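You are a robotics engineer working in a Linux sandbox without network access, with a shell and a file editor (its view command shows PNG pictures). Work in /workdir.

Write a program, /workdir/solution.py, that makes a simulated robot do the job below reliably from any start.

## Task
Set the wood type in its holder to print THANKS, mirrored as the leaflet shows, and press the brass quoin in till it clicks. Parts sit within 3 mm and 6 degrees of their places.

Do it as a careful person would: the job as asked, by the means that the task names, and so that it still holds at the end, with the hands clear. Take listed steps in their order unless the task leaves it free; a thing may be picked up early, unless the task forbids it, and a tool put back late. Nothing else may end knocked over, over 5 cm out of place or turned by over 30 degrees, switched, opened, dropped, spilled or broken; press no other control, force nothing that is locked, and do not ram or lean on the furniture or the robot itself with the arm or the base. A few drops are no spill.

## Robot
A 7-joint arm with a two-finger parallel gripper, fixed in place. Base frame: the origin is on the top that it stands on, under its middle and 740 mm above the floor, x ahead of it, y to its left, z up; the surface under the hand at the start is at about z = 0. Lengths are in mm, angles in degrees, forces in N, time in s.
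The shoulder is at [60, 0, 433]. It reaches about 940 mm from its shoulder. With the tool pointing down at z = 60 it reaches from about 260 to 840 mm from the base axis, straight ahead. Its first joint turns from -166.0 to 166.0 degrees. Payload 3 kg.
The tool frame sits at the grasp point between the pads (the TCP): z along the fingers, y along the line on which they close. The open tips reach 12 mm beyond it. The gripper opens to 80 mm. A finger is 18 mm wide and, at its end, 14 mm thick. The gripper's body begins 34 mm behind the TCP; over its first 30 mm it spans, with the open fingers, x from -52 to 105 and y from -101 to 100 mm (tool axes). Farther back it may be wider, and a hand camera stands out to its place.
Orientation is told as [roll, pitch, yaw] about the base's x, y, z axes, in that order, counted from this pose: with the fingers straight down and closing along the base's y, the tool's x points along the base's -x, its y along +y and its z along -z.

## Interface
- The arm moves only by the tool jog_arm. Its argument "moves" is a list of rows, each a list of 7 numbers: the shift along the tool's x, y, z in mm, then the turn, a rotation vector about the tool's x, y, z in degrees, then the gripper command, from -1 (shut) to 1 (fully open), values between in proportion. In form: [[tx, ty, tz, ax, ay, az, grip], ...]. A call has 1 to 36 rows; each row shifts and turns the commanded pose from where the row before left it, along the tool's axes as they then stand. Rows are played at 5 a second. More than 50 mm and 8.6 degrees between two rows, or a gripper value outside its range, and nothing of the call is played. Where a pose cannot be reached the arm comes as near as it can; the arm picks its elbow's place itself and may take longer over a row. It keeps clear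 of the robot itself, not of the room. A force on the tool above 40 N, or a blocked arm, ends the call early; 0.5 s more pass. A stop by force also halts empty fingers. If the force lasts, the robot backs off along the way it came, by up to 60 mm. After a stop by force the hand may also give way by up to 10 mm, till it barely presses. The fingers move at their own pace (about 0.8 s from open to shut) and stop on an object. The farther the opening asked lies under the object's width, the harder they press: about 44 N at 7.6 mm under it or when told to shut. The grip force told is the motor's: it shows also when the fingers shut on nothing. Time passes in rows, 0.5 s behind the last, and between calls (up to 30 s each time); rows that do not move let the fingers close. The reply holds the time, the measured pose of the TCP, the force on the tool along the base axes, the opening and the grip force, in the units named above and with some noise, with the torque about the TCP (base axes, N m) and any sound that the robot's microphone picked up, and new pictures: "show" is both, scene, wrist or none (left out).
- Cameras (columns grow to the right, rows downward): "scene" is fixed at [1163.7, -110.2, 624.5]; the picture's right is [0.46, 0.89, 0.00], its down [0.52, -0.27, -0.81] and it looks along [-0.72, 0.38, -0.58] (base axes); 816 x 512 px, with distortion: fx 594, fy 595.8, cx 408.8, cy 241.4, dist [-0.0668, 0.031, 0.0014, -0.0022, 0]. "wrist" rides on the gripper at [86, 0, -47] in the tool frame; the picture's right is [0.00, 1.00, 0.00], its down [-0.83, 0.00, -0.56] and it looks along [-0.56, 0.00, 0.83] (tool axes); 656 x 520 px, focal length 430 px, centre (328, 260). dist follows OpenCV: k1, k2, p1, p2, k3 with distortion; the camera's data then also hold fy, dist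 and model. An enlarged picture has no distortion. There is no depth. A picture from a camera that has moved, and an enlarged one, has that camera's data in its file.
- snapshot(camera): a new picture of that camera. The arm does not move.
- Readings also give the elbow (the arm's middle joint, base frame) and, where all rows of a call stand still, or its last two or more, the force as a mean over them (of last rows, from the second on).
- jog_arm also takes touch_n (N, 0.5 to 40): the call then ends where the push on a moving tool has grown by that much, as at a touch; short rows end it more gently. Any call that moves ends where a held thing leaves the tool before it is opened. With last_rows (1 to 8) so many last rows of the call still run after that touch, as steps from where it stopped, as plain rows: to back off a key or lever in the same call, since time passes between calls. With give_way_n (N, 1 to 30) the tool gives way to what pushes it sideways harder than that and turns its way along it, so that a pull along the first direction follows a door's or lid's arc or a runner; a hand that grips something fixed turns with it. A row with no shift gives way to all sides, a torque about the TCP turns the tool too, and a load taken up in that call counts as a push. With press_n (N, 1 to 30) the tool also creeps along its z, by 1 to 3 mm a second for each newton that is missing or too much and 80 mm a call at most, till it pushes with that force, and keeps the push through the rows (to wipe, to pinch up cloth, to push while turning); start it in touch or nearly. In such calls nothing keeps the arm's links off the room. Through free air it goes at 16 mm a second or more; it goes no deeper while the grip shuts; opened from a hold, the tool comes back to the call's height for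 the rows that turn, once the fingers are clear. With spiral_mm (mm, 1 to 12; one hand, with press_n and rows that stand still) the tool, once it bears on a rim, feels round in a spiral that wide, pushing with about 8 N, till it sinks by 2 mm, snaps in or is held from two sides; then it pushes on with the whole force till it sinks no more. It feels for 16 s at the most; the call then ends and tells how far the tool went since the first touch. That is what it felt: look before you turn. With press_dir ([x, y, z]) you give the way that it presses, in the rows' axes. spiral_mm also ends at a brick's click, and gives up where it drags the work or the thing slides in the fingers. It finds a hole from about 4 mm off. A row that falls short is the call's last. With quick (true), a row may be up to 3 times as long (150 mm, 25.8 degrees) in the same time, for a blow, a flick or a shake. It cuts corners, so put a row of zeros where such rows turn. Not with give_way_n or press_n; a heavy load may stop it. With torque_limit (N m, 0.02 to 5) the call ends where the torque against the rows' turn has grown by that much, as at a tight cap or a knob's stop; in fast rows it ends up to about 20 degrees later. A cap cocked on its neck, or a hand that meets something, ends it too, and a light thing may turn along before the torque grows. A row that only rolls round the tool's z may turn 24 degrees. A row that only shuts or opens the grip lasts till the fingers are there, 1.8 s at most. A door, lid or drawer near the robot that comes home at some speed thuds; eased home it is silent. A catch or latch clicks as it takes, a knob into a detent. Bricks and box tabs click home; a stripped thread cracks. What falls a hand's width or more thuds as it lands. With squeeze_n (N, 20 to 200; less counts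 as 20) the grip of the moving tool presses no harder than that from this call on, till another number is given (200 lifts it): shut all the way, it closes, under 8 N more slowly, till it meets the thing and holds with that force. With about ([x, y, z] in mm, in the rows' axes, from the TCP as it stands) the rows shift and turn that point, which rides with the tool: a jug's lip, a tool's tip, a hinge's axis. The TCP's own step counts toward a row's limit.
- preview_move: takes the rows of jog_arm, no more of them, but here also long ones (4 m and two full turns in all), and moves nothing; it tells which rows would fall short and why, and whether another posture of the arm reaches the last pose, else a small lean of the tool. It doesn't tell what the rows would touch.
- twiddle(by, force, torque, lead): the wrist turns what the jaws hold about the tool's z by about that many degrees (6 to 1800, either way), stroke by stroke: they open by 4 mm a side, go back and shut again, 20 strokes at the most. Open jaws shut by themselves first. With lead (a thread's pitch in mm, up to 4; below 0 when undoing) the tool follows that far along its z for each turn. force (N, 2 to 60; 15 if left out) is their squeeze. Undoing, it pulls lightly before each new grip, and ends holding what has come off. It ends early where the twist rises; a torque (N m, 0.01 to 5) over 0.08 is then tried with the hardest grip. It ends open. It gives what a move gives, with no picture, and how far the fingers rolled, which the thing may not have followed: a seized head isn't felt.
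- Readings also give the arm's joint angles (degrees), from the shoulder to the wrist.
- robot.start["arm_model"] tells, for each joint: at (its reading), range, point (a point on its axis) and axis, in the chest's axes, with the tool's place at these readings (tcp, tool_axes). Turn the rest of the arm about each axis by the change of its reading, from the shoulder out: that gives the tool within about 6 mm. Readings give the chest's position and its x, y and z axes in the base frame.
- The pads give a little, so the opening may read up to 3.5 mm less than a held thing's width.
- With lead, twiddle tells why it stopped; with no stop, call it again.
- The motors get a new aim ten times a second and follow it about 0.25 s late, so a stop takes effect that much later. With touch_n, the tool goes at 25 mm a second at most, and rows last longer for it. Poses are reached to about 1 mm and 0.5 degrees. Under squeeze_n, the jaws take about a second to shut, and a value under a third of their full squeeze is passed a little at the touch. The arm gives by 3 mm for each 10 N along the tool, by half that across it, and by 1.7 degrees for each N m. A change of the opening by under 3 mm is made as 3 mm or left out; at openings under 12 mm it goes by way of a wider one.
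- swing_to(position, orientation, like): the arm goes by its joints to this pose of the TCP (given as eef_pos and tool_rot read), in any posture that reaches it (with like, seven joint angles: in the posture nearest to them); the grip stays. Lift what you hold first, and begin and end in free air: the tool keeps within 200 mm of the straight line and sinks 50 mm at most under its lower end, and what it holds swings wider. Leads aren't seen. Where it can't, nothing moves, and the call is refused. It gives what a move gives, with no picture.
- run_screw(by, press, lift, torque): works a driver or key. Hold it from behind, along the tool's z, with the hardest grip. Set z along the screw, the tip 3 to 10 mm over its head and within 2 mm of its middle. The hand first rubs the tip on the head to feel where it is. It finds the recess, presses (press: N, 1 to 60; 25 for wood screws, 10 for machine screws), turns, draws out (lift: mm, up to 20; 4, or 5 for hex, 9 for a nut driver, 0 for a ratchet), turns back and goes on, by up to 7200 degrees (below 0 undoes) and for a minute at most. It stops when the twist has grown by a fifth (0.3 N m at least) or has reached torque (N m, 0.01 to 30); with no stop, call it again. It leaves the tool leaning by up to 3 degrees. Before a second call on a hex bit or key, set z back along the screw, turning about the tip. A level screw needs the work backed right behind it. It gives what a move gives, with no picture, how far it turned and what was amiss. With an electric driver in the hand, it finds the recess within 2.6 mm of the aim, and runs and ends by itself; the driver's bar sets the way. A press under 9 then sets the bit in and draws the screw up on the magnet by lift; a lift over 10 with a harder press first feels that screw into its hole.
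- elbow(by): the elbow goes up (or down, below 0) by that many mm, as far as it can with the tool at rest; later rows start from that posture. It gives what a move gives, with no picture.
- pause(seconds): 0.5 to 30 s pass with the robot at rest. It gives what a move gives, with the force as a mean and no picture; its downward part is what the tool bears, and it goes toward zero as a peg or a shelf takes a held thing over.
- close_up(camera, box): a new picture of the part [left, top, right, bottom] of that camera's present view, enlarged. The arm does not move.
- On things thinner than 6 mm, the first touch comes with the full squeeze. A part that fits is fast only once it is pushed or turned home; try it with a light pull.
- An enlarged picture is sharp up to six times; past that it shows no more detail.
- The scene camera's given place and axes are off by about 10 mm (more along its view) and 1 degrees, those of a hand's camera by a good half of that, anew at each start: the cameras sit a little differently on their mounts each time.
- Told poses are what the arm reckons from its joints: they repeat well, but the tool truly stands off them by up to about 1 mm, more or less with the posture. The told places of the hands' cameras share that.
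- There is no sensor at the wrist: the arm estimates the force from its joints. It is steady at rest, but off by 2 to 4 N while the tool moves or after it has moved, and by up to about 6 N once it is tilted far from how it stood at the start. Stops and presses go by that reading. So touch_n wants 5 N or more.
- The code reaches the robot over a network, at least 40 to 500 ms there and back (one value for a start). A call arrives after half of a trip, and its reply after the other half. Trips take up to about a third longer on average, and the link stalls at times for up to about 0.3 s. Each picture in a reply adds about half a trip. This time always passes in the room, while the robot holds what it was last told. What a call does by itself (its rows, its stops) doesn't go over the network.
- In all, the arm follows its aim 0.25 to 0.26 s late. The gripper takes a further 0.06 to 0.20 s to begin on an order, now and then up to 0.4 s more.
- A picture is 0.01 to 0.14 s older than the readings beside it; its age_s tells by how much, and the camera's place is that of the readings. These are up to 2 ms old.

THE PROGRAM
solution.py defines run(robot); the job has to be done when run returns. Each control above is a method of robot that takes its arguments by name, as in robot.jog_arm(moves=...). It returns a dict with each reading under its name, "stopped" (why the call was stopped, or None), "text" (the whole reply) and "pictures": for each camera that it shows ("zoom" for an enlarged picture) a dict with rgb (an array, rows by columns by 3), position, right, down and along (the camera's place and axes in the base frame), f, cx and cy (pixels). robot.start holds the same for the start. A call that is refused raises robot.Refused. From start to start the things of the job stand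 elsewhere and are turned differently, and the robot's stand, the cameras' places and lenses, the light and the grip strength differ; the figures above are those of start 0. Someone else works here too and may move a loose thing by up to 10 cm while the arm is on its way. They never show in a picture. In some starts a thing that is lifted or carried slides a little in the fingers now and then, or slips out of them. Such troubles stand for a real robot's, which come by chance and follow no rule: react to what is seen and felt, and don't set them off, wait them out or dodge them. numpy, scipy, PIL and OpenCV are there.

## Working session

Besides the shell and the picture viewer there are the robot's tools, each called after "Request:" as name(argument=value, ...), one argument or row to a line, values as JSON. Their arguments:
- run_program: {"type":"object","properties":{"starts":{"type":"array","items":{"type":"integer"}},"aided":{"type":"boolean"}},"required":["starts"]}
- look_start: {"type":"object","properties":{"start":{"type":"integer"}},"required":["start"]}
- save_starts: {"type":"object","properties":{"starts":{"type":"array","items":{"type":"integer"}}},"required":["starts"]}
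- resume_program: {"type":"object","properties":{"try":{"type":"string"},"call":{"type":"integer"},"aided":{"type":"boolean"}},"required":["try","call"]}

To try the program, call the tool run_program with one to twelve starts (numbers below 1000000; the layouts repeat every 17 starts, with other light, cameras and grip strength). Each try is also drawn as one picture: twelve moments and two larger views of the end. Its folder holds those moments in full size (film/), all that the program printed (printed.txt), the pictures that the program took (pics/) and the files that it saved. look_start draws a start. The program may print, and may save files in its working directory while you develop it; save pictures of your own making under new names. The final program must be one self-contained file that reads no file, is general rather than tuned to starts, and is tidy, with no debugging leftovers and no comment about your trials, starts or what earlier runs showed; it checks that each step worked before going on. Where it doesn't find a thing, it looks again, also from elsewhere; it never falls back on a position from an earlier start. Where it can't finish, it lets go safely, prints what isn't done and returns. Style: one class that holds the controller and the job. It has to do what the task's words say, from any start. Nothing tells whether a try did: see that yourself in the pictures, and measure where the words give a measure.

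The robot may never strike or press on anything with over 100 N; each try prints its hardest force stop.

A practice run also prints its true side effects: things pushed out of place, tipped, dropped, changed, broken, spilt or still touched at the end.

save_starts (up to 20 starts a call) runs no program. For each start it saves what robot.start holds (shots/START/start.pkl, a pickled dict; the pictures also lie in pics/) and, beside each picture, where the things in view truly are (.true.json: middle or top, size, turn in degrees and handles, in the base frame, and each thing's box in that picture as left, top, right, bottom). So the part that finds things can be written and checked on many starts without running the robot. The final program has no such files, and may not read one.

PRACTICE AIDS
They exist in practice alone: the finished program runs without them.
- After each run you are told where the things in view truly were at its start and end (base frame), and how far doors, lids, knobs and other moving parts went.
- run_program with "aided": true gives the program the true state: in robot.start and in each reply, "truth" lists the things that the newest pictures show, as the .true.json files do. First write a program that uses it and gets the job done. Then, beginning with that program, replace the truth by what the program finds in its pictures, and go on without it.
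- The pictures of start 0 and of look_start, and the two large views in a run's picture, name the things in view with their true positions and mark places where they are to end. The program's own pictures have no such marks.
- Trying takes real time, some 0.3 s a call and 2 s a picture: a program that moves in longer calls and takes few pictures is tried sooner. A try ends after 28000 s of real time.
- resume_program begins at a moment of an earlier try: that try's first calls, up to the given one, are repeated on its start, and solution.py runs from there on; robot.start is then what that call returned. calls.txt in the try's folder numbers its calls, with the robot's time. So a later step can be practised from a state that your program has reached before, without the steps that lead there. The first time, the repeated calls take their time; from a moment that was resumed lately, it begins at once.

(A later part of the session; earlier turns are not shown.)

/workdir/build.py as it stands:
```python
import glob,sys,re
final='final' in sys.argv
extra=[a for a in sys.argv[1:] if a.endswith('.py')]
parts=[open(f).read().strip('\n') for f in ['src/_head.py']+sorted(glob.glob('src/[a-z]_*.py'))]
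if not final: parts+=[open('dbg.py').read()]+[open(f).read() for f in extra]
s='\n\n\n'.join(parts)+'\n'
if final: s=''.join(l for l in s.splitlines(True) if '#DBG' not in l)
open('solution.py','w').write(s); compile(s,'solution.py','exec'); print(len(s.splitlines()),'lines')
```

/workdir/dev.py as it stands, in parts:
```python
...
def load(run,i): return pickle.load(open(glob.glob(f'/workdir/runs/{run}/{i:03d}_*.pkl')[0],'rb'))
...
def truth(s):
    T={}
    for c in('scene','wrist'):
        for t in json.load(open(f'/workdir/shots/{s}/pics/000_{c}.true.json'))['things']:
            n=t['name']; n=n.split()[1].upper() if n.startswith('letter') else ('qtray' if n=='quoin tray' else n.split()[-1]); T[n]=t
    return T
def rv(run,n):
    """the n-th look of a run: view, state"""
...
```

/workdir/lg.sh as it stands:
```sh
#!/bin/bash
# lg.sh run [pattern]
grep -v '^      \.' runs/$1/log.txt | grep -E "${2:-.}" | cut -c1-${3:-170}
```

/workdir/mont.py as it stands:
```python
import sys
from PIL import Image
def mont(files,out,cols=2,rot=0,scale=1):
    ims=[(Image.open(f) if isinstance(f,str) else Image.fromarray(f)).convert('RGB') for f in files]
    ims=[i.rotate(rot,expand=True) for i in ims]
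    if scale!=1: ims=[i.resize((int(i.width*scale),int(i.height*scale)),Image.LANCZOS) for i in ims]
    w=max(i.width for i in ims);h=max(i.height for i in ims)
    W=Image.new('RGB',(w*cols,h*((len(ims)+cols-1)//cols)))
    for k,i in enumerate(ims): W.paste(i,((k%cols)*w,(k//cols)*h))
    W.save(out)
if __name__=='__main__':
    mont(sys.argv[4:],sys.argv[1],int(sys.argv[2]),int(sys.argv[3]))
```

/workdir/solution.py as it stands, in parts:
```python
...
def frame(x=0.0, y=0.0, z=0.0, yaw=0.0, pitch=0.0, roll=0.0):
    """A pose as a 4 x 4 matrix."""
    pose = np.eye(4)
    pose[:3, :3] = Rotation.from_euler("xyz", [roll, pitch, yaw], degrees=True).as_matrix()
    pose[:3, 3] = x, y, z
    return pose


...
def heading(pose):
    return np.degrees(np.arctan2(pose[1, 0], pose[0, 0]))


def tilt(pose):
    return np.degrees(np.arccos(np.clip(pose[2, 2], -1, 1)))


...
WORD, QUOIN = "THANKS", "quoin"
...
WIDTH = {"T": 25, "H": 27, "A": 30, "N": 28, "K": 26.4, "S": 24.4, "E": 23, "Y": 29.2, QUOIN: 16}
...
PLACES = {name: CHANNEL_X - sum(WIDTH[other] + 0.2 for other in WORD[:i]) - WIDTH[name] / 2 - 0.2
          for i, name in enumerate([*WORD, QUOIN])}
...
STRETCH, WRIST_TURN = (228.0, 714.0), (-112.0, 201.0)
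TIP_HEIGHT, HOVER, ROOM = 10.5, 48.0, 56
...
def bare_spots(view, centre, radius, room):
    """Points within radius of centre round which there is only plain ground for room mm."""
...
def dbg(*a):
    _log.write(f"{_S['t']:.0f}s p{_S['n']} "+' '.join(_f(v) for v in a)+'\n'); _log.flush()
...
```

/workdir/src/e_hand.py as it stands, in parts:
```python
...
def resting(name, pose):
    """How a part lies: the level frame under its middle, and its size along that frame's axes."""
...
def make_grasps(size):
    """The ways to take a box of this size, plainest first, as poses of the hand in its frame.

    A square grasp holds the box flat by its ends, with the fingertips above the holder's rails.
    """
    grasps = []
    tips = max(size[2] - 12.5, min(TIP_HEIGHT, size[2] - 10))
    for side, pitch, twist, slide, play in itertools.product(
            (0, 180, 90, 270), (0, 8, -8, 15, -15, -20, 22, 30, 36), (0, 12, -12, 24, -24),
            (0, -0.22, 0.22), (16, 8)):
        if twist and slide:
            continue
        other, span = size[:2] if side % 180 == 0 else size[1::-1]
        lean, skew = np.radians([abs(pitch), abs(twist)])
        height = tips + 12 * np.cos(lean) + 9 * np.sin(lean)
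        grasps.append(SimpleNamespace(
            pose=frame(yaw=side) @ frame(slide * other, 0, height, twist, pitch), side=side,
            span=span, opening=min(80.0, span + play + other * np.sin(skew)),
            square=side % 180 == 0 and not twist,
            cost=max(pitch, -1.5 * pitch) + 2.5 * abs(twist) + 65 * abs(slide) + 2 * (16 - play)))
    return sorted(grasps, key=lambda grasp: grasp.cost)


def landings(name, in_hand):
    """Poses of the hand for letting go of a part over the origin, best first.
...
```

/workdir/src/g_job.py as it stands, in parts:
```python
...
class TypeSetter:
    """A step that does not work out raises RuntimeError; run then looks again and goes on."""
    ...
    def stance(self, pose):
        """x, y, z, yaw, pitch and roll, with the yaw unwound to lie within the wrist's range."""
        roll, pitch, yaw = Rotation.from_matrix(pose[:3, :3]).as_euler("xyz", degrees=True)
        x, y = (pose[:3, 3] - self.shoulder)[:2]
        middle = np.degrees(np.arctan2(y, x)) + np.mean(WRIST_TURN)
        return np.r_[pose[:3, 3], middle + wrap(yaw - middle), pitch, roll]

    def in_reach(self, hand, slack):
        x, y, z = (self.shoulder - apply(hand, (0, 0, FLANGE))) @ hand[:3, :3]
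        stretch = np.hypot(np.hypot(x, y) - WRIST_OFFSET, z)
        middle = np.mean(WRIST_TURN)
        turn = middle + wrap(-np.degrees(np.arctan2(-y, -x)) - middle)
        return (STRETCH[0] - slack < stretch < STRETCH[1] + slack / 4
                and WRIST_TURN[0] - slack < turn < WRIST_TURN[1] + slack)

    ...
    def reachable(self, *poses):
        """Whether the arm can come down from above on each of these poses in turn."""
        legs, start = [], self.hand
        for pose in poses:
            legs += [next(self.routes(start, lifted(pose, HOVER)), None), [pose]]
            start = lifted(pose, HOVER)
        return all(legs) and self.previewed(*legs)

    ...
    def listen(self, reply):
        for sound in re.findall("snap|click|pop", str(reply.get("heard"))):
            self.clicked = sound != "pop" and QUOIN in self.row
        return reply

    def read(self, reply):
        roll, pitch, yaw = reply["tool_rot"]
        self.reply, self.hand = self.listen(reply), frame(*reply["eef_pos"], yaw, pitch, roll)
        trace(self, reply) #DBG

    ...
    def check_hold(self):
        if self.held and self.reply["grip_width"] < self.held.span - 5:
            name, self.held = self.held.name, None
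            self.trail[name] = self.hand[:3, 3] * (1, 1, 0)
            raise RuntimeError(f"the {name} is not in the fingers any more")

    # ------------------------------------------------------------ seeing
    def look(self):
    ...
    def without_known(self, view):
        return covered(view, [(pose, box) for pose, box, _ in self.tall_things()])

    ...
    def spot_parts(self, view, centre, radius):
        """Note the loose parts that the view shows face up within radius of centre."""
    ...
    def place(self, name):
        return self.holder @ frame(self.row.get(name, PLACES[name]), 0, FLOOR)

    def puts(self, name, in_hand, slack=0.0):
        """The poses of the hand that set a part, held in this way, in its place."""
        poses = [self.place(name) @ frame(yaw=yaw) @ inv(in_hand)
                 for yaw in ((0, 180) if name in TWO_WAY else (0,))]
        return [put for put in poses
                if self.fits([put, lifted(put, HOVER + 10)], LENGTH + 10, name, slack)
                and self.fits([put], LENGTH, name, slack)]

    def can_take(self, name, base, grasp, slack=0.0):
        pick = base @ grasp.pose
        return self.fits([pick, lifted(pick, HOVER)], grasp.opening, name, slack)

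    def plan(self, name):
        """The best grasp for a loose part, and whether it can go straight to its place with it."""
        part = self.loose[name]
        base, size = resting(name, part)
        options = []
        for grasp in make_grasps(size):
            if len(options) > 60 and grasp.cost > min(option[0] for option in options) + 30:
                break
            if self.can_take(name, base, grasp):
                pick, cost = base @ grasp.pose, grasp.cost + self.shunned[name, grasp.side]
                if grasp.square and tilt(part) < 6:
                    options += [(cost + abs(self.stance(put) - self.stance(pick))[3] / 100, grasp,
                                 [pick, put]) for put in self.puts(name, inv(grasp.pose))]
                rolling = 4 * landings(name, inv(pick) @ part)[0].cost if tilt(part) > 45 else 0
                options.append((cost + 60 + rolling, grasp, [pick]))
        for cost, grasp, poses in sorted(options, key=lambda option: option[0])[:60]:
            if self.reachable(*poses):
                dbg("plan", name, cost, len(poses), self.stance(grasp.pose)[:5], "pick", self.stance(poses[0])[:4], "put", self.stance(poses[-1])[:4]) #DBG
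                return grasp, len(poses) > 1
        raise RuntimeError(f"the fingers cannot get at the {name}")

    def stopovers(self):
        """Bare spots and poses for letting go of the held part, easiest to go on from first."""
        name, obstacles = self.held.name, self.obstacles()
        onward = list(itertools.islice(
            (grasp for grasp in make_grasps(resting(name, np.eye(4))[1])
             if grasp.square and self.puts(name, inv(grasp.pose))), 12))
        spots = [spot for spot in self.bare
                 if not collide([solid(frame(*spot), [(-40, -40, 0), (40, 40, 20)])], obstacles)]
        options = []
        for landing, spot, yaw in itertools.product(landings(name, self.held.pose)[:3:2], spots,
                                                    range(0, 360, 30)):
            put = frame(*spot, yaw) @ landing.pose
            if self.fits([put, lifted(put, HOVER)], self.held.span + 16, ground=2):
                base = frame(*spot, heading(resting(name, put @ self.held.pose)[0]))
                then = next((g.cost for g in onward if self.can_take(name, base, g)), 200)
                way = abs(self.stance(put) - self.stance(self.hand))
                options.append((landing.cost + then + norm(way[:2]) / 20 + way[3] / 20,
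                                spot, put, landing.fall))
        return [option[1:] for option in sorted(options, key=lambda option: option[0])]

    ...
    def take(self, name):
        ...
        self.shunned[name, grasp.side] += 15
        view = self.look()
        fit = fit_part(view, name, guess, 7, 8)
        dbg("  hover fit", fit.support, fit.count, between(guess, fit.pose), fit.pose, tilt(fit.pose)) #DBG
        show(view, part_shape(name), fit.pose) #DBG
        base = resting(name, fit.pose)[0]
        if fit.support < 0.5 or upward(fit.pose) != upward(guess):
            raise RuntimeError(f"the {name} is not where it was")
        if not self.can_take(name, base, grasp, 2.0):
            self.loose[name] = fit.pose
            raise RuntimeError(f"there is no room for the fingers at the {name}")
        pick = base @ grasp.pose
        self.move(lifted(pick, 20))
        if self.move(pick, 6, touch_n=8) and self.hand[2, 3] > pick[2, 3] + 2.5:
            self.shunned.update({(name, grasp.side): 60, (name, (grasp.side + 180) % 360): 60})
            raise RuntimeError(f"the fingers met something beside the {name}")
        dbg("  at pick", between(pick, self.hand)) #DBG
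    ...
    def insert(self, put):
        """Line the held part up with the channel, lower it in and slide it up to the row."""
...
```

```bash
cd /workdir; python3 - <<'E'
p='/workdir/src/g_job.py'; s=open(p).read()
s=s.replace('''self.clicked = sound != "pop" and QUOIN in self.row''','''self.clicked = sound != "pop"''')
s=s.replace('''            self.trail[name] = self.hand[:3, 3] * (1, 1, 0)
            raise''','''            self.trail[name] = self.hand[:3, 3] * (1, 1, 0)
            if name == QUOIN and norm((self.place(name) - self.hand)[:2, 3]) < 15:
                self.row[name] = PLACES[name]   # pressing it will tell whether it has fallen in
            raise''')
open(p,'w').write(s)
E
python3 build.py; cat > t_plan.py <<'E'
import pickle,sys,time,os
os.chdir('/tmp'); sys.path.insert(0,'/workdir')
exec(open('/workdir/solution.py').read())
import dev
class R:
    class Refused(Exception): pass
    def preview_move(s,moves): assert len(moves)<=36,len(moves); return {}
rng=np.random.default_rng(0)
for run in ['011_start12','011_start14','011_start5','011_start3']:
    r=R(); k=int(run.split('start')[1]); r.start=pickle.load(open(f'/workdir/shots/{k}/start.pkl','rb'))
    s=TypeSetter(r); v,st=dev.rv(run,1); _,s2=dev.rv(run,6); v.pose=v.told@s2.mount
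    s.holder,s.leaflet,s.mount=s2.holder,s2.leaflet,s2.mount; s.hand=s2.hand
    t=time.time(); s.spot_parts(v,s.holder[:3,3],450); print(run,round(time.time()-t,1),{n:(p-s2.loose[n])[:3,3].round(1).tolist() for n,p in s.loose.items()})
    s.bare=bare_spots(s.without_known(v),s.holder[:3,3],200,ROOM)
    if k==3: s.loose['A']=frame(203,200,6,-23); s.loose['E']=frame(148,197,6,-13); s.row['T']=PLACES['T']; s.loose.pop('T')
    for name in PLACES:
        if name in s.row: continue
        t=time.time()
        try: g,st=s.plan(name)
        except RuntimeError as e: print(e); continue
        msg=f'{name} {g.cost:.0f} {st} {s.stance(g.pose)[[0,3,4]].round()} {time.time()-t:.1f}s'
        s.loose.pop(name)
        if not st:
            t=time.time(); s.held=SimpleNamespace(name=name,span=g.span,pose=inv(g.pose)); o=s.stopovers(); msg+=f' stop {len(o)} {s.stance(o[0][1]).round()} {o[0][2]} {time.time()-t:.1f}s'; s.held=None
        s.row[name]=PLACES[name]; print('  ',msg)
E
python3 t_plan.py
```

```text
1314 linesTraceback (most recent call last):
  File "/workdir/t_plan.py", line 13, in <module>
    t=time.time(); s.spot_parts(v,s.holder[:3,3],450); print(run,round(time.time()-t,1),{n:(p-s2.loose[n])[:3,3].round(1).tolist() for n,p in s.loose.items()})
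                                                                                              ~~~~~~~~^^^
KeyError: 'S'
```

```bash
cd /workdir; sed -i 's/(p-s2.loose\[n\])/(p-s2.loose.get(n,0))/; s/if name in s.row: continue/if name in s.row or name not in s.loose: continue/' t_plan.py; python3 t_plan.py
```

```text
011_start12 5.5 {'H': [-0.1, 0.1, 0.2], 'A': [0.0, -0.1, 0.3], 'T': [0.1, -0.0, 0.3], 'K': [-0.0, 0.0, 0.1], 'N': [0.1, -0.1, 0.4], 'Y': [0.1, -0.1, -0.3], 'S': [614.6, -411.4, 5.9], 'E': [0.0, 0.0, 0.0], 'quoin': [0.0, 0.0, -0.0]}
   T 22 True [ 0.  0. 22.] 0.2s
   H 0 True [0. 0. 0.] 0.2s
   A 0 True [0. 0. 0.] 0.1s
   N 22 True [ 0.  0. 22.] 0.1s
   K 0 True [   0. -180.    0.] 0.1s
   S 0 True [   0. -180.    0.] 0.3s
   quoin 14 True [4. 0. 0.] 0.3s
011_start14 3.1 {'H': [-0.0, -0.0, -0.2], 'K': [0.0, 0.1, 0.3], 'Y': [-0.0, -0.1, -0.2], 'A': [0.3, 0.2, -0.6], 'S': [-0.1, -0.1, -0.4], 'T': [0.1, 0.1, -0.2], 'E': [683.0, 489.5, 5.2], 'N': [0.2, 0.1, -0.4], 'quoin': [-0.1, -0.1, -0.4]}
   T 0 True [  0. 180.   0.] 0.1s
   H 0 True [  0. 360.   0.] 0.2s
   A 12 True [  0. 180.  -8.] 0.1s
the fingers cannot get at the N
   K 0 True [  0. 180.   0.] 0.1s
   S 22 True [  0. 360.  22.] 0.2s
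   quoin 14 True [ -4. 360.   0.] 0.2s
011_start5 5.1 {'H': [-0.0, 0.0, 0.0], 'K': [0.0, 0.0, 0.1], 'Y': [0.0, 0.1, 0.1], 'A': [-0.1, -0.0, 0.2], 'N': [0.2, 0.1, -0.4], 'T': [-0.1, -0.1, 0.3], 'E': [0.1, 0.0, -0.1], 'quoin': [-0.0, -0.0, -0.0]}
   T 0 True [  0. 180.   0.] 0.1s
   H 0 True [  0. 360.   0.] 0.2s
   A 22 True [  0. 180. -15.] 0.2s
   N 90 False [  0. 156.  30.] 0.0s stop 386 [463. 309.  26. 120.  31.   0.] 0.0 1.1s
   K 0 False [  0. 180.   0.] 0.4s stop 438 [463. 308.  23. 120.   1.   0.] 0.0 1.1s
   quoin 0 True [  0. 360.   0.] 0.1s
011_start3 3.2 {'T': [0.1, 0.0, 0.2], 'H': [0.1, -0.0, -0.3], 'K': [0.0, 0.0, -0.1], 'Y': [0.2, 0.1, -0.3], 'A': [-0.1, 0.0, -0.5], 'N': [0.0, -0.0, 0.0], 'quoin': [0.0, 0.0, -0.0]}
   H 0 True [0. 0. 0.] 0.2s
   A 29 False [ 0. 90. 15.] 0.1s stop 328 [346. 329.  25. 120.  16.   0.] 0.0 0.6s
   N 44 True [ 6. -0. 30.] 0.2s
   K 0 True [   0. -180.    0.] 0.1s
   quoin 0 True [0. 0. 0.] 0.1s
```

```bash
cd /workdir; python3 - <<'E'
p='/workdir/src/e_hand.py'; s=open(p).read()
s=s.replace('''            (0, 180, 90, 270), (0, 8, -8, 15, -15, -20, 22, 30, 36), (0, 12, -12, 24, -24),
            (0, -0.22, 0.22), (16, 8)):
        if twist and slide:
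            continue
''','''            (0, 180, 90, 270), (0, 8, -8, 15, -15, -20, 22, 30, 36, 42),
            (0, 10, -10, 20, -20, 28, -28), (0, -0.22, 0.22), (16, 8)):
''')
open(p,'w').write(s)
p='/workdir/src/g_job.py'; s=open(p).read()
a=s.index("    def plan(self, name):"); b=s.index("    def stopovers(self):")
s=s[:a]+'''    def picks(self, name, slack):
        """Grasps for a loose part, best first, with the hand's poses for taking and setting it.

        The second pose is missing where the part has to be put down and taken afresh.
        """
        part = self.loose[name]
        base, size = resting(name, part)
        options = []
        for grasp in make_grasps(size):
            if len(options) > 60 and grasp.cost > min(option[0] for option in options) + 30:
                break
            if self.can_take(name, base, grasp, slack):
                pick, cost = base @ grasp.pose, grasp.cost + self.shunned[name, grasp.side]
                if grasp.square and tilt(part) < 6:
                    options += [(cost + abs(self.stance(put) - self.stance(pick))[3] / 100, grasp,
                                 [pick, put]) for put in self.puts(name, inv(grasp.pose))]
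                rolling = 4 * landings(name, inv(pick) @ part)[0].cost if tilt(part) > 45 else 0
                options.append((cost + 60 + rolling, grasp, [pick]))
        return [option[1:] for option in sorted(options, key=lambda option: option[0])]

    def plan(self, name):
        """A grasp for a loose part, and whether it can go straight to its place with it."""
        for slack in (0, 3):
            for grasp, poses in self.picks(name, slack)[:40]:
                if self.reachable(*poses):
                    dbg("plan", name, slack, grasp.cost, len(poses), self.stance(grasp.pose)[:5], "pick", self.stance(poses[0])[:4], "put", self.stance(poses[-1])[:4]) #DBG
                    return grasp, len(poses) > 1
        raise RuntimeError(f"the fingers cannot get at the {name}")

'''+s[b:]
s=s.replace("if not self.can_take(name, base, grasp, 2.0):","if not self.can_take(name, base, grasp, 4.0):")
s=s.replace("stretch < STRETCH[1] + slack / 4","stretch < STRETCH[1] + slack")
open(p,'w').write(s)
E
python3 build.py; python3 t_plan.py | grep -v True; cat > t_mc.py <<'E'
import pickle,sys,time,os
os.chdir('/tmp'); sys.path.insert(0,'/workdir')
exec(open('/workdir/solution.py').read())
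import dev
class R:
    class Refused(Exception): pass
    def preview_move(s,moves): assert len(moves)<=36,len(moves); return {}
rng=np.random.default_rng(0); C=collections.Counter()
for k in range(17):
    r=R(); r.start=pickle.load(open(f'/workdir/shots/{k}/start.pkl','rb')); T=dev.truth(k)
    s=TypeSetter(r); P=lambda n,z:frame(*T[n]['centre'][:2],z,T[n]['yaw'])
    s.holder=P('holder',0); s.leaflet=P('leaflet',0)@frame(0,-95) if 'leaflet' in T else None
    L={n:P(n,6) for n in T if n in WIDTH}
    for it in range(14):
        name=rng.choice([n for n in L if n in PLACES]); name=str(name); s.loose={n:p for n,p in L.items() if n not in PLACES or PLACES[n]<=PLACES[name]}
        s.row={n:PLACES[n] for n in PLACES if PLACES[n]>PLACES[name]}
        mates=[p[:2,3] for p in L.values() if norm((p-L[name])[:2,3])<170]; c=np.mean(mates,axis=0)
        for _ in range(1000):
            p=L[name]@frame(*rng.uniform(-100,100,2),0,rng.uniform(-20,20))
            loc=(p[:2,3]-c)@L[name][:2,:2]
            if norm((p-L[name])[:2,3])<100 and abs(loc).max()<62 and all(norm((p-q)[:2,3])>50 for n,q in s.loose.items() if n!=name): break
        s.loose[name]=p
        try: g,st=s.plan(name); C[st]+=1
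        except RuntimeError as e: C['fail']+=1; print(k,name,p[:2,3].round(),round(heading(p)),round(norm(p[:2,3]-(60,0))),{n:(q[:2,3]-p[:2,3]).round().tolist() for n,q in s.loose.items() if 0<norm((p-q)[:2,3])<70})
print(C)
E
python3 t_mc.py
```

```text
1320 lines
011_start12 4.7 {'H': [-0.1, 0.1, 0.2], 'A': [0.0, -0.1, 0.3], 'T': [0.1, -0.0, 0.3], 'K': [-0.0, 0.0, 0.1], 'N': [0.1, -0.1, 0.4], 'Y': [0.1, -0.1, -0.3], 'S': [614.6, -411.4, 5.9], 'E': [0.0, 0.0, 0.0], 'quoin': [0.0, 0.0, -0.0]}
011_start14 2.8 {'H': [-0.0, -0.0, -0.2], 'K': [0.0, 0.1, 0.3], 'Y': [-0.0, -0.1, -0.2], 'A': [0.3, 0.2, -0.6], 'S': [-0.1, -0.1, -0.4], 'T': [0.1, 0.1, -0.2], 'E': [683.0, 489.5, 5.2], 'N': [0.2, 0.1, -0.4], 'quoin': [-0.1, -0.1, -0.4]}
   N 114 False [ -0. -62.  30.] 0.1s stop 387 [495. 332.  26. 120.  31.   0.] 0.0 0.7s
011_start5 4.3 {'H': [-0.0, 0.0, 0.0], 'K': [0.0, 0.0, 0.1], 'Y': [0.0, 0.1, 0.1], 'A': [-0.1, -0.0, 0.2], 'N': [0.2, 0.1, -0.4], 'T': [-0.1, -0.1, 0.3], 'E': [0.1, 0.0, -0.1], 'quoin': [-0.0, -0.0, -0.0]}
   N 80 False [  0. 160.  30.] 0.1s stop 384 [463. 309.  26. 120.  31.   0.] 0.0 0.9s
   K 0 False [  0. 180.   0.] 0.5s stop 438 [463. 308.  23. 120.   1.   0.] 0.0 0.7s
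011_start3 3.5 {'T': [0.1, 0.0, 0.2], 'H': [0.1, -0.0, -0.3], 'K': [0.0, 0.0, -0.1], 'Y': [0.2, 0.1, -0.3], 'A': [-0.1, 0.0, -0.5], 'N': [0.0, -0.0, 0.0], 'quoin': [0.0, 0.0, -0.0]}
   A 29 False [ 0. 90. 15.] 0.4s stop 328 [346. 329.  25. 120.  16.   0.] 0.0 0.7s
Counter({True: 209, False: 29})
```

Request:
run_program(
  starts=[3,5,103,106,108,109],
)

```text
start 3: the program ran to its end; ended at 946 s after 615 calls; force stops 0; side effects: none; picture: runs/014_start3/film.png
truly, at the start (base frame, mm): iron type holder middle [455.0, 310.0, 11.0], turned -79.0 degrees; letter t block middle [220.0, 182.0, 18.0], turned -5.0 degrees; letter h block middle [671.0, 240.0, 18.0], turned 25.0 degrees; letter a block middle [237.0, 265.0, 18.0], turned -16.0 degrees; letter n block middle [165.0, 281.0, 18.0], turned -6.0 degrees; letter k block middle [642.0, 322.0, 18.0], turned 18.0 degrees; letter s block middle [759.0, 277.0, 18.0], turned 20.0 degrees; brass quoin middle [703.0, 286.0, 17.0], turned 23.0 degrees; wood type leaflet middle [418.0, 545.0, 133.0], turned 0.0 degrees; wood type tray middle [194.0, 230.0, 8.0], turned -10.0 degrees; letter e block middle [148.0, 197.0, 18.0], turned -13.0 degrees
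truly, at the end (base frame, mm): iron type holder middle [455.0, 310.0, 11.0], turned -79.0 degrees; letter t block middle [470.0, 235.0, 24.0], turned -79.0 degrees; letter h block middle [464.0, 260.0, 24.0], turned 101.0 degrees; letter a block middle [459.0, 288.0, 24.0], turned -79.0 degrees; letter n block middle [454.0, 317.0, 24.0], turned 101.0 degrees; letter k block middle [684.0, 341.0, 18.0], turned -125.0 degrees; letter s block middle [759.0, 277.0, 18.0], turned 20.0 degrees; brass quoin middle [703.0, 286.0, 17.0], turned 23.0 degrees; letter e block middle [148.0, 197.0, 18.0], turned -13.0 degrees; wood type tray middle [194.0, 230.0, 8.0], turned -10.0 degrees; wood type leaflet middle [418.0, 545.0, 133.0], turned 0.0 degrees
Setback: the N does not sit right in the fingers.
Setback: the table is not bare where it seemed to be.
Setback: the K is not in the fingers any more.
Setback: the K is nowhere to be seen.
Setback: the K is nowhere to be seen.
Setback: the K is nowhere to be seen.
Setback: the K is nowhere to be seen.
Setback: the K is nowhere to be seen.
Setback: the K is nowhere to be seen.
Setback: the K is nowhere to be seen.
Setback: the K is nowhere to be seen.
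Setback: the K is nowhere to be seen.
Setback: the K is nowhere to be seen.
Setback: the K is nowhere to be seen.
Setback: the K is nowhere to be seen.
Setback: the K is nowhere to be seen.
Not done: the K is not set, the S is not set, the quoin is not set, the quoin has not clicked

start 5: the program ran to its end; ended at 384 s after 283 calls; force stops 0; side effects: none; picture: runs/014_start5/film.png
truly, at the start (base frame, mm): iron type holder middle [539.0, 244.0, 11.0], turned 51.0 degrees; letter t block middle [691.0, 377.0, 18.0], turned -123.0 degrees; letter h block middle [377.0, 138.0, 18.0], turned -123.0 degrees; letter a block middle [757.0, 323.0, 18.0], turned -134.0 degrees; letter n block middle [805.0, 379.0, 18.0], turned -124.0 degrees; letter k block middle [445.0, 83.0, 18.0], turned -130.0 degrees; letter s block middle [322.0, 60.0, 18.0], turned -128.0 degrees; brass quoin middle [374.0, 81.0, 17.0], turned -125.0 degrees
truly, at the end (base frame, mm): iron type holder middle [539.0, 244.0, 11.0], turned 51.0 degrees; letter t block middle [587.0, 304.0, 24.0], turned 51.0 degrees; letter h block middle [571.0, 284.0, 24.0], turned -129.0 degrees; letter a block middle [553.0, 262.0, 24.0], turned 51.0 degrees; letter n block middle [534.0, 239.0, 24.0], turned -129.0 degrees; letter k block middle [517.0, 218.0, 24.0], turned 51.0 degrees; letter s block middle [501.0, 198.0, 24.0], turned -129.0 degrees; brass quoin middle [487.0, 181.0, 23.0], turned -130.0 degrees; wood type tray middle [746.0, 377.0, 8.0], turned -128.0 degrees; letter e block middle [739.0, 433.0, 18.0], turned -131.0 degrees; wood type leaflet middle [715.0, 19.0, 133.0], turned -136.0 degrees; quoin tray middle [384.0, 74.0, 8.0], turned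 -125.0 degrees; letter y block middle [398.0, 15.0, 18.0], turned -122.0 degrees
THANKS is set and the quoin has clicked.

start 103: the program ran to its end; ended at 570 s after 466 calls; force stops 0; side effects: none; picture: runs/014_start103/film.png
truly, at the start (base frame, mm): iron type holder middle [509.0, -169.0, 11.0], turned -102.0 degrees; letter t block middle [331.0, -75.0, 18.0], turned -13.0 degrees; letter h block middle [623.0, -407.0, 18.0], turned -31.0 degrees; letter a block middle [360.0, 5.0, 18.0], turned -24.0 degrees; letter n block middle [290.0, 31.0, 18.0], turned -14.0 degrees; letter k block middle [676.0, -337.0, 18.0], turned -38.0 degrees; letter s block middle [703.0, -459.0, 18.0], turned -36.0 degrees; brass quoin middle [680.0, -408.0, 17.0], turned -33.0 degrees; wood type leaflet middle [698.0, -15.0, 133.0], turned -40.0 degrees; wood type tray middle [312.0, -23.0, 8.0], turned -18.0 degrees; letter e block middle [262.0, -49.0, 18.0], turned -21.0 degrees
truly, at the end (base frame, mm): iron type holder middle [509.0, -169.0, 11.0], turned -102.0 degrees; letter t block middle [493.0, -334.0, 12.0], turned -90.0 degrees; letter h block middle [623.0, -407.0, 18.0], turned -31.0 degrees; letter n block middle [290.0, 31.0, 18.0], turned -14.0 degrees; letter k block middle [676.0, -337.0, 18.0], turned -38.0 degrees; letter s block middle [703.0, -459.0, 18.0], turned -36.0 degrees; brass quoin middle [680.0, -408.0, 17.0], turned -33.0 degrees; quoin tray middle [686.0, -398.0, 8.0], turned -33.0 degrees; letter y block middle [745.0, -381.0, 18.0], turned -30.0 degrees; wood type tray middle [312.0, -23.0, 8.0], turned -18.0 degrees; wood type leaflet middle [698.0, -15.0, 133.0], turned -40.0 degrees;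 letter e block middle [262.0, -49.0, 18.0], turned -21.0 degrees
Setback: the T has slid too far in the fingers.
Setback: the T has slid too far in the fingers.
Setback: the T has slid too far in the fingers.
Setback: the T has slid too far in the fingers.
Setback: the T has slid too far in the fingers.
Setback: the T has slid too far in the fingers.
Setback: the T has slid too far in the fingers.
Setback: the T has slid too far in the fingers.
Setback: the T has slid too far in the fingers.
Setback: the T has slid too far in the fingers.
Setback: the T has slid too far in the fingers.
Setback: the T has slid too far in the fingers.
Setback: the T has slid too far in the fingers.
Setback: the T has slid too far in the fingers.
Not done: the T is not set, the H is not set, the A is not set, the N is not set, the K is not set, the S is not set, the quoin is not set, the quoin has not clicked

start 106: the program ran to its end; ended at 447 s after 344 calls; force stops 0; side effects: none; picture: runs/014_start106/film.png
truly, at the start (base frame, mm): iron type holder middle [467.0, 336.0, 11.0], turned -173.0 degrees; letter t block middle [251.0, 275.0, 18.0], turned 26.0 degrees; letter h block middle [694.0, 234.0, 18.0], turned 8.0 degrees; letter a block middle [223.0, 355.0, 18.0], turned 15.0 degrees; letter n block middle [153.0, 331.0, 18.0], turned 25.0 degrees; letter k block middle [690.0, 322.0, 18.0], turned 1.0 degrees; letter s block middle [789.0, 245.0, 18.0], turned 3.0 degrees; brass quoin middle [738.0, 269.0, 17.0], turned 6.0 degrees; letter e block middle [181.0, 251.0, 18.0], turned 18.0 degrees; wood type tray middle [204.0, 303.0, 8.0], turned 21.0 degrees; wood type leaflet middle [454.0, 543.0, 133.0], turned -1.0 degrees; quoin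 tray middle [737.0, 281.0, 8.0], turned 6.0 degrees
truly, at the end (base frame, mm): iron type holder middle [467.0, 336.0, 11.0], turned -173.0 degrees; letter h block middle [524.0, 245.0, 12.0], turned 0.0 degrees; letter a block middle [223.0, 355.0, 18.0], turned 15.0 degrees; letter n block middle [153.0, 331.0, 18.0], turned 25.0 degrees; letter k block middle [690.0, 322.0, 18.0], turned 1.0 degrees; letter s block middle [789.0, 245.0, 18.0], turned 3.0 degrees; brass quoin middle [738.0, 269.0, 17.0], turned 6.0 degrees; quoin tray middle [737.0, 281.0, 8.0], turned 6.0 degrees; letter y block middle [772.0, 331.0, 18.0], turned 9.0 degrees; wood type leaflet middle [454.0, 543.0, 133.0], turned -1.0 degrees; wood type tray middle [204.0, 303.0, 8.0], turned 21.0 degrees; letter e block middle [181.0, 251.0, 18.0], turned 18.0 degrees
Setback: the holder is not where it was.
Setback: the holder cannot be made out.
Setback: the holder cannot be made out.
Setback: the holder cannot be made out.
Setback: the holder cannot be made out.
Setback: the holder cannot be made out.
Setback: the holder cannot be made out.
Setback: the holder cannot be made out.
Setback: the holder cannot be made out.
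Setback: the holder cannot be made out.
Setback: the holder cannot be made out.
Setback: the holder cannot be made out.
Setback: the holder cannot be made out.
Setback: the holder cannot be made out.
Not done: the H is not set, the A is not set, the N is not set, the K is not set, the S is not set, the quoin is not set, the quoin has not clicked

start 108: the program ran to its end; ended at 501 s after 416 calls; force stops 0; side effects: none; picture: runs/014_start108/film.png
truly, at the start (base frame, mm): iron type holder middle [512.0, 268.0, 11.0], turned -69.0 degrees; letter t block middle [336.0, 257.0, 18.0], turned 27.0 degrees; letter h block middle [685.0, 201.0, 18.0], turned 11.0 degrees; letter a block middle [307.0, 336.0, 18.0], turned 16.0 degrees; letter n block middle [237.0, 312.0, 18.0], turned 26.0 degrees; letter k block middle [677.0, 288.0, 18.0], turned 4.0 degrees; letter s block middle [779.0, 216.0, 18.0], turned 6.0 degrees; brass quoin middle [727.0, 238.0, 17.0], turned 9.0 degrees; wood type leaflet middle [479.0, 540.0, 133.0], turned 1.0 degrees; wood type tray middle [289.0, 284.0, 8.0], turned 22.0 degrees; letter e block middle [266.0, 232.0, 18.0], turned 19.0 degrees; quoin tray middle [725.0, 250.0, 8.0], turned 9.0 degrees; letter y block middle [757.0, 302.0, 18.0], turned 12.0 degrees
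truly, at the end (base frame, mm): iron type holder middle [512.0, 268.0, 11.0], turned -69.0 degrees; letter t block middle [539.0, 196.0, 24.0], turned -69.0 degrees; letter h block middle [530.0, 221.0, 24.0], turned -69.0 degrees; letter a block middle [520.0, 247.0, 24.0], turned -69.0 degrees; letter n block middle [509.0, 274.0, 24.0], turned 111.0 degrees; letter k block middle [500.0, 300.0, 24.0], turned -69.0 degrees; letter s block middle [490.0, 324.0, 24.0], turned -69.0 degrees; brass quoin middle [483.0, 344.0, 23.0], turned -69.0 degrees; wood type leaflet middle [479.0, 540.0, 133.0], turned 1.0 degrees; wood type tray middle [289.0, 284.0, 8.0], turned 22.0 degrees; quoin tray middle [725.0, 250.0, 8.0], turned 9.0 degrees; letter e block middle [266.0, 232.0, 18.0], turned 19.0 degrees; letter y block middle [757.0, 302.0, 18.0], turned 12.0 degrees
Setback: the quoin has slid too far in the fingers.
Setback: the quoin has slid too far in the fingers.
Setback: the quoin has slid too far in the fingers.
Setback: the quoin has slid too far in the fingers.
Setback: the quoin has slid too far in the fingers.
THANKS is set and the quoin has clicked.

start 109: the program ran to its end; ended at 537 s after 446 calls; force stops 0; side effects: none; picture: runs/014_start109/film.png
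truly, at the start (base frame, mm): iron type holder middle [597.0, -159.0, 11.0], turned -150.0 degrees; letter t block middle [338.0, -75.0, 18.0], turned -32.0 degrees; letter h block middle [668.0, -368.0, 18.0], turned -43.0 degrees; letter a block middle [391.0, -8.0, 18.0], turned -43.0 degrees; letter n block middle [333.0, 39.0, 18.0], turned -33.0 degrees; letter k block middle [734.0, -311.0, 18.0], turned -50.0 degrees; letter s block middle [736.0, -436.0, 18.0], turned -48.0 degrees; brass quoin middle [723.0, -381.0, 17.0], turned -45.0 degrees; wood type tray middle [337.0, -20.0, 8.0], turned -37.0 degrees; letter e block middle [281.0, -28.0, 18.0], turned -40.0 degrees; wood type leaflet middle [742.0, 49.0, 133.0], turned -43.0 degrees
truly, at the end (base frame, mm): iron type holder middle [597.0, -159.0, 11.0], turned -150.0 degrees; letter t block middle [531.0, -198.0, 24.0], turned -150.0 degrees; letter h block middle [598.0, -44.0, 12.0], turned 30.0 degrees; letter a block middle [391.0, -8.0, 18.0], turned -43.0 degrees; letter n block middle [333.0, 39.0, 18.0], turned -33.0 degrees; letter k block middle [734.0, -311.0, 18.0], turned -50.0 degrees; letter s block middle [736.0, -436.0, 18.0], turned -48.0 degrees; brass quoin middle [723.0, -381.0, 17.0], turned -45.0 degrees; wood type leaflet middle [742.0, 49.0, 133.0], turned -43.0 degrees; wood type tray middle [337.0, -20.0, 8.0], turned -37.0 degrees; letter e block middle [281.0, -28.0, 18.0], turned -40.0 degrees; quoin tray middle [732.0, -373.0, 8.0], turned -45.0 degrees; letter y block middle [793.0, -369.0, 18.0], turned -42.0 degrees
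Setback: the holder is not where it was.
Setback: the holder cannot be made out.
Setback: the holder cannot be made out.
Setback: the holder cannot be made out.
Setback: the holder cannot be made out.
Setback: the holder cannot be made out.
Setback: the holder cannot be made out.
Setback: the holder cannot be made out.
Setback: the holder cannot be made out.
Setback: the holder cannot be made out.
Setback: the holder cannot be made out.
Setback: the holder cannot be made out.
Setback: the holder cannot be made out.
Not done: the H is not set, the A is not set, the N is not set, the K is not set, the S is not set, the quoin is not set, the quoin has not clicked
```

```bash
cd /workdir; echo == 3; ./lg.sh 014_start3 . 170 | grep -v ' row ' | sed -n '/plan N/,$p' | head -60
```

```text
== 3
151s p18 plan N 0 44.30 2 [6.2 0.0 25.4 -0.0 30.0] pick [170.8 279.2 31.3 -6.3] put [452.7 322.2 37.8 100.7]
159s p19   hover fit 0.99 206 [-0.2 -0.2 0.6 -0.0 0.0 -0.0] <164.4 279.8 6.6 y-6.4> 0.12
162s p19   at pick [0.4 0.3 0.3 0.0 -0.2 -0.0]
172s p20   held fit 0.33 180 [-0.6 1.2 -8.6 -0.0 -9.3 -0.0]
172s p20 SETBACK the N does not sit right in the fingers
172s p20 set down N [359.5 285.9 25.5 90.0 31.0 0.0] 0.00
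178s p20 SETBACK the table is not bare where it seemed to be
179s p20 set down N [351.5 325.9 25.5 90.0 31.0 0.0] 0.00
192s p21   holder 0.73 <455.3 308.7 0.0 y-80.0>
192s p21   holder fit 0.93 721 [0.2 -0.3 0.3 0.0 0.1 0.7]
196s p22   part N 0.80 0.68 <347.0 316.1 2.2 y89.9> 0.01
196s p22 plan N 0 0.00 2 [0.0 0.0 22.5 0.0 0.0] pick [347.0 316.1 24.7 89.9] put [453.6 315.9 34.8 100.7]
202s p23   hover fit 0.86 177 [0.4 0.0 -1.9 0.0 0.2 0.5] <347.0 316.5 0.3 y90.3> 0.14
206s p23   at pick [-0.1 -0.1 -0.3 -0.1 -0.0 0.2]
212s p24   held fit 0.83 117 [0.1 0.1 0.4 0.0 0.8 -0.0]
212s p24   holder fit 0.93 358 [-0.5 0.0 -0.2 0.0 -0.0 -0.1]
212s p24   off [-3.0 0.1 57.5 -0.0 0.2 0.1]
216s p25   held fit 0.85 119 [4.0 0.1 -1.6 0.0 -1.3 -0.0]
216s p25   holder fit 0.75 300 [0.3 -0.0 -0.3 0.0 -0.1 0.1]
216s p25   off [-7.2 -0.6 11.6 -0.3 1.1 0.0]
219s p26   held fit 0.73 117 [-3.8 -0.0 2.1 0.0 2.0 -0.0]
219s p26   holder fit 0.76 310 [-0.2 -0.1 0.2 0.1 -0.0 -0.0]
219s p26   off [-0.1 0.5 15.1 0.1 -1.9 0.0]
222s p27   held fit 0.73 117 [0.0 -0.0 0.1 0.0 -0.2 -0.0]
222s p27   holder fit 0.74 313 [-0.2 0.4 -0.0 0.0 -0.0 0.0]
222s p27   off [-3.2 0.2 13.0 0.3 -0.1 -0.0]
225s p27   depth [-3.6 -0.2 0.6 -0.0 0.2 -0.1]
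226s p27   slid [0.6 0.2 0.6 -0.1 0.2 0.0]
234s p28   holder 0.73 <455.2 309.0 0.0 y-80.0>
234s p28   holder fit 0.86 795 [0.4 -0.1 0.4 0.0 0.1 0.7]
234s p28 plan K 0 0.00 2 [0.0 0.0 22.5 -180.0 0.0] pick [642.2 319.9 28.8 198.2] put [448.7 342.9 34.9 100.7]
242s p29   hover fit 0.91 185 [0.5 0.6 0.1 -0.0 -0.0 -0.2] <642.5 320.6 6.5 y18.0> 0.05
245s p29   at pick [0.3 -0.5 0.0 0.0 -0.1 0.0]
248s p29 SETBACK the K is not in the fingers any more
252s p30   holder 0.79 <455.2 308.6 0.0 y-78.8>
252s p30   holder fit 0.93 795 [-0.0 -0.1 0.8 0.0 0.1 -0.5]
257s p31   part Y 0.91 0.97 <719.6 354.7 5.7 y30.9> 0.03
257s p31   part S 0.90 0.95 <759.2 276.1 6.5 y-159.9> 0.08
257s p31   part E 0.58 0.36 <707.6 285.5 4.1 y23.0> 0.05
257s p31   part quoin 0.92 0.87 <703.0 285.0 7.8 y23.2> 0.01
264s p32   part Y 0.88 0.90 <719.9 354.0 5.6 y31.0> 0.03
264s p32   part S 0.88 0.94 <759.6 275.4 5.9 y-159.8> 0.01
264s p32   part E 0.79 0.98 <147.3 196.6 5.4 y-12.7> 0.04
264s p32   part quoin 0.96 0.88 <703.6 284.2 6.4 y23.3> 0.03
276s p34   part Y 0.91 0.93 <720.0 354.6 4.8 y30.9> 0.07
276s p34   part S 0.83 0.98 <759.6 275.7 6.3 y-160.0> 0.01
276s p34   part E 0.58 0.14 <698.5 330.0 6.3 y-35.2> 0.00
276s p34   part quoin 0.96 0.82 <703.9 284.3 6.3 y23.4> 0.01
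284s p35   part Y 0.84 0.98 <719.9 354.3 5.5 y30.9> 0.02
284s p35   part E 0.57 0.19 <433.6 387.2 5.6 y-159.6> 0.00
284s p35   part E 0.55 0.14 <697.8 329.7 6.3 y-35.7> 0.00
284s p35   part quoin 0.68 0.94 <703.4 284.7 7.1 y23.0> 0.01
293s p36   part E 0.86 0.85 <147.8 196.4 6.6 y-13.4> 0.04
293s p36   part Y 0.55 0.19 <418.1 256.9 5.7 y-14.7> 0.01
300s p37   part E 0.93 0.89 <147.9 196.3 7.3 y-13.0> 0.03
300s p37   part Y 0.62 0.12 <495.5 261.3 5.7 y-4.9> 0.00
300s p37   part Y 0.60 0.10 <488.6 296.0 5.8 y-152.2> 0.00
300s p37   part Y 0.56 0.09 <55.1 227.5 5.7 y-73.0> 0.00
300s p37 SETBACK the K is nowhere to be seen
307s p38   holder 0.74 <455.1 308.6 0.0 y-78.8>
```

```bash
cd /workdir; echo == 103; ./lg.sh 014_start103 . 170 | sed -n '/plan T/,$p' | head -14;  echo == 106; ./lg.sh 014_start106 . 170 | sed -n '/plan H/,$p' | head -22; echo == 109; ./lg.sh 014_start109 . 170 | sed -n '/plan H/,$p' | head -16
```

```text
== 103
48s p6 plan T 0 0.00 2 [0.0 0.0 22.5 360.0 0.0] pick [329.9 -77.2 28.7 -12.8] put [493.9 -244.3 34.4 -101.2]
56s p7   hover fit 1.00 160 [0.3 2.1 -0.1 -0.0 0.0 0.1] <330.7 -75.3 6.1 y-12.6> 0.08
60s p7   at pick [-0.6 0.4 -0.2 0.1 -0.2 0.0]
68s p8   held fit 0.59 103 [-1.3 -0.1 3.4 -0.0 -0.6 0.0]
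68s p8   holder fit 0.85 291 [-0.7 -1.2 -0.6 -0.0 0.0 -0.0]
68s p8 SETBACK the T has slid too far in the fingers
68s p8 set down T [493.1 -332.6 20.3 -90.0 -2.0 0.0] 0.55
75s p8    ! stopped in row 8: touch  F [0.9, 0.8, 3.2] w 41.30
82s p9   holder 0.79 <507.7 -168.4 0.0 y-101.3>
82s p9   holder fit 0.81 604 [-0.3 0.7 -0.2 -0.0 0.0 0.0]
87s p10   part T 0.92 0.75 <492.5 -334.0 3.1 y-90.0> 0.05
87s p10   part Y 0.57 0.09 <510.8 -329.2 6.0 y138.3> 0.00
87s p10   part A 0.56 0.14 <508.5 -269.8 6.2 y-115.9> 0.00
87s p10   part A 0.56 0.14 <508.5 -269.8 6.2 y-115.9> 0.00
== 106
87s p11 plan H 0 0.00 2 [0.0 0.0 22.5 360.0 0.0] pick [696.3 236.3 28.7 8.1] put [417.7 331.5 34.7 6.7]
99s p12   hover fit 0.98 180 [-1.4 -0.5 0.2 0.1 0.2 0.0] <695.0 235.6 6.4 y8.2> 0.24
102s p12   at pick [-0.0 -0.5 -0.2 -0.2 0.0 -0.1]
110s p13   held fit 0.78 125 [-0.9 -0.3 -0.5 0.0 0.5 -0.0]
110s p13   holder fit 0.62 288 [0.2 0.6 -0.0 -0.0 -0.0 0.0]
110s p13   off [-5.0 0.1 58.8 -0.3 0.2 0.2]
114s p14   held fit 0.62 125 [-1.2 -0.0 -0.3 -0.0 0.9 0.0]
114s p14   holder fit 0.48 188 [-0.2 0.1 -0.1 -0.0 0.0 0.0]
114s p14 SETBACK the holder is not where it was
123s p16   holder 0.60 <460.0 336.8 0.0 y-173.8>
123s p16   holder fit 0.58 479 [-7.8 0.4 0.3 -0.0 -0.0 0.4]
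134s p18   holder 0.66 <465.3 337.2 0.0 y-173.8>
134s p18   holder fit 0.63 638 [-1.7 0.1 -0.2 -0.0 -0.0 0.4]
140s p19 SETBACK the holder cannot be made out
147s p21   holder 0.59 <467.0 337.4 0.0 y-173.8>
147s p21   holder fit 0.66 460 [-0.6 0.3 0.2 -0.0 -0.0 0.4]
158s p23   holder 0.67 <465.1 337.1 0.0 y-173.8>
158s p23   holder fit 0.64 620 [-1.9 0.0 -0.2 -0.0 -0.0 0.4]
164s p24 SETBACK the holder cannot be made out
172s p26   holder 0.59 <467.0 337.3 0.0 y-173.8>
172s p26   holder fit 0.65 476 [-0.5 0.1 0.0 -0.0 -0.0 0.4]
182s p28   holder 0.65 <465.1 339.8 0.0 y-173.8>
== 109
129s p19 plan H 0 0.00 2 [0.0 0.0 22.5 180.0 0.0] pick [670.3 -367.9 29.0 -42.3] put [553.9 -185.3 34.5 30.4]
139s p20   hover fit 0.97 182 [0.2 1.0 -0.4 0.1 -0.2 -0.0] <669.5 -368.6 6.0 y137.7> 0.13
142s p20   at pick [-0.7 0.2 -0.7 -0.2 -0.3 -0.0]
149s p21   held fit 0.92 84 [0.3 -0.6 -0.7 0.0 -2.1 -0.0]
149s p21   holder fit 0.89 288 [-0.7 -0.6 -0.0 -0.0 -0.0 -0.0]
149s p21   off [-3.7 0.2 59.0 -0.1 0.1 -0.1]
154s p22   held fit 0.67 94 [6.5 -0.1 1.1 0.0 -6.6 0.0]
154s p22   holder fit 0.52 160 [-0.2 -0.2 -0.2 -0.0 0.0 0.0]
154s p22   off [2.8 1.2 14.7 0.2 -6.6 0.2]
156s p23   held fit 0.73 86 [-1.5 -0.0 -0.3 0.0 0.9 0.0]
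156s p23   holder fit 0.51 173 [0.1 -0.2 0.1 -0.0 -0.0 0.1]
156s p23   off [-3.3 -0.3 12.5 -0.1 -0.4 0.1]
158s p23    ! stopped in row 6: touch  F [-1.6, 0.4, 2.3] w 41.30
158s p23   depth [-2.6 -0.2 1.9 0.1 0.0 0.1]
160s p23   slid [1.4 0.0 2.0 -0.2 0.1 -0.3]
167s p24   holder 0.69 <597.4 -158.5 0.0 y-150.0>
```

```bash
cd /workdir; ./lg.sh 014_start108 'held fit' | tail -9; ./lg.sh 014_start103 'held fit' | head -4; python3 -c "
from mont import mont
from PIL import Image
import numpy as np
fs=['014_start3/o020','014_start3/o025','014_start103/o008','014_start109/o022','014_start106/o014','014_start106/o016']
mont([np.array(Image.open('runs/'+f+'.jpg').crop((250,200,1060,1040))) for f in fs],'/tmp/m.png',3,scale=0.72)"
```

```text
359s p45   held fit 0.63 67 [1.2 0.2 -0.4 -0.0 -3.4 0.0]
361s p46   held fit 0.59 64 [1.7 -0.0 3.1 -0.0 -11.6 0.0]
394s p50   held fit 0.74 67 [-1.1 -0.0 -0.1 0.0 -0.0 -0.0]
398s p51   held fit 0.53 64 [1.3 0.2 3.2 -0.0 -12.9 0.0]
432s p55   held fit 0.72 64 [-2.3 0.0 1.1 -0.0 4.1 0.0]
436s p56   held fit 0.59 65 [1.8 0.2 -0.6 -0.0 -3.9 0.0]
438s p57   held fit 0.51 63 [3.2 0.4 2.6 -0.0 -12.4 0.0]
472s p61   held fit 0.78 67 [-0.8 0.0 -0.5 0.0 0.1 -0.0]
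476s p62   held fit 0.63 67 [0.3 0.3 -1.1 0.0 -0.1 -0.0]
68s p8   held fit 0.59 103 [-1.3 -0.1 3.4 -0.0 -0.6 0.0]
109s p12   held fit 0.82 105 [2.2 0.2 3.1 0.0 -0.4 0.0]
145s p16   held fit 0.77 104 [3.3 -0.1 3.0 -0.0 -0.1 -0.0]
181s p20   held fit 0.82 105 [3.2 0.1 3.6 0.0 -0.7 0.0]
```

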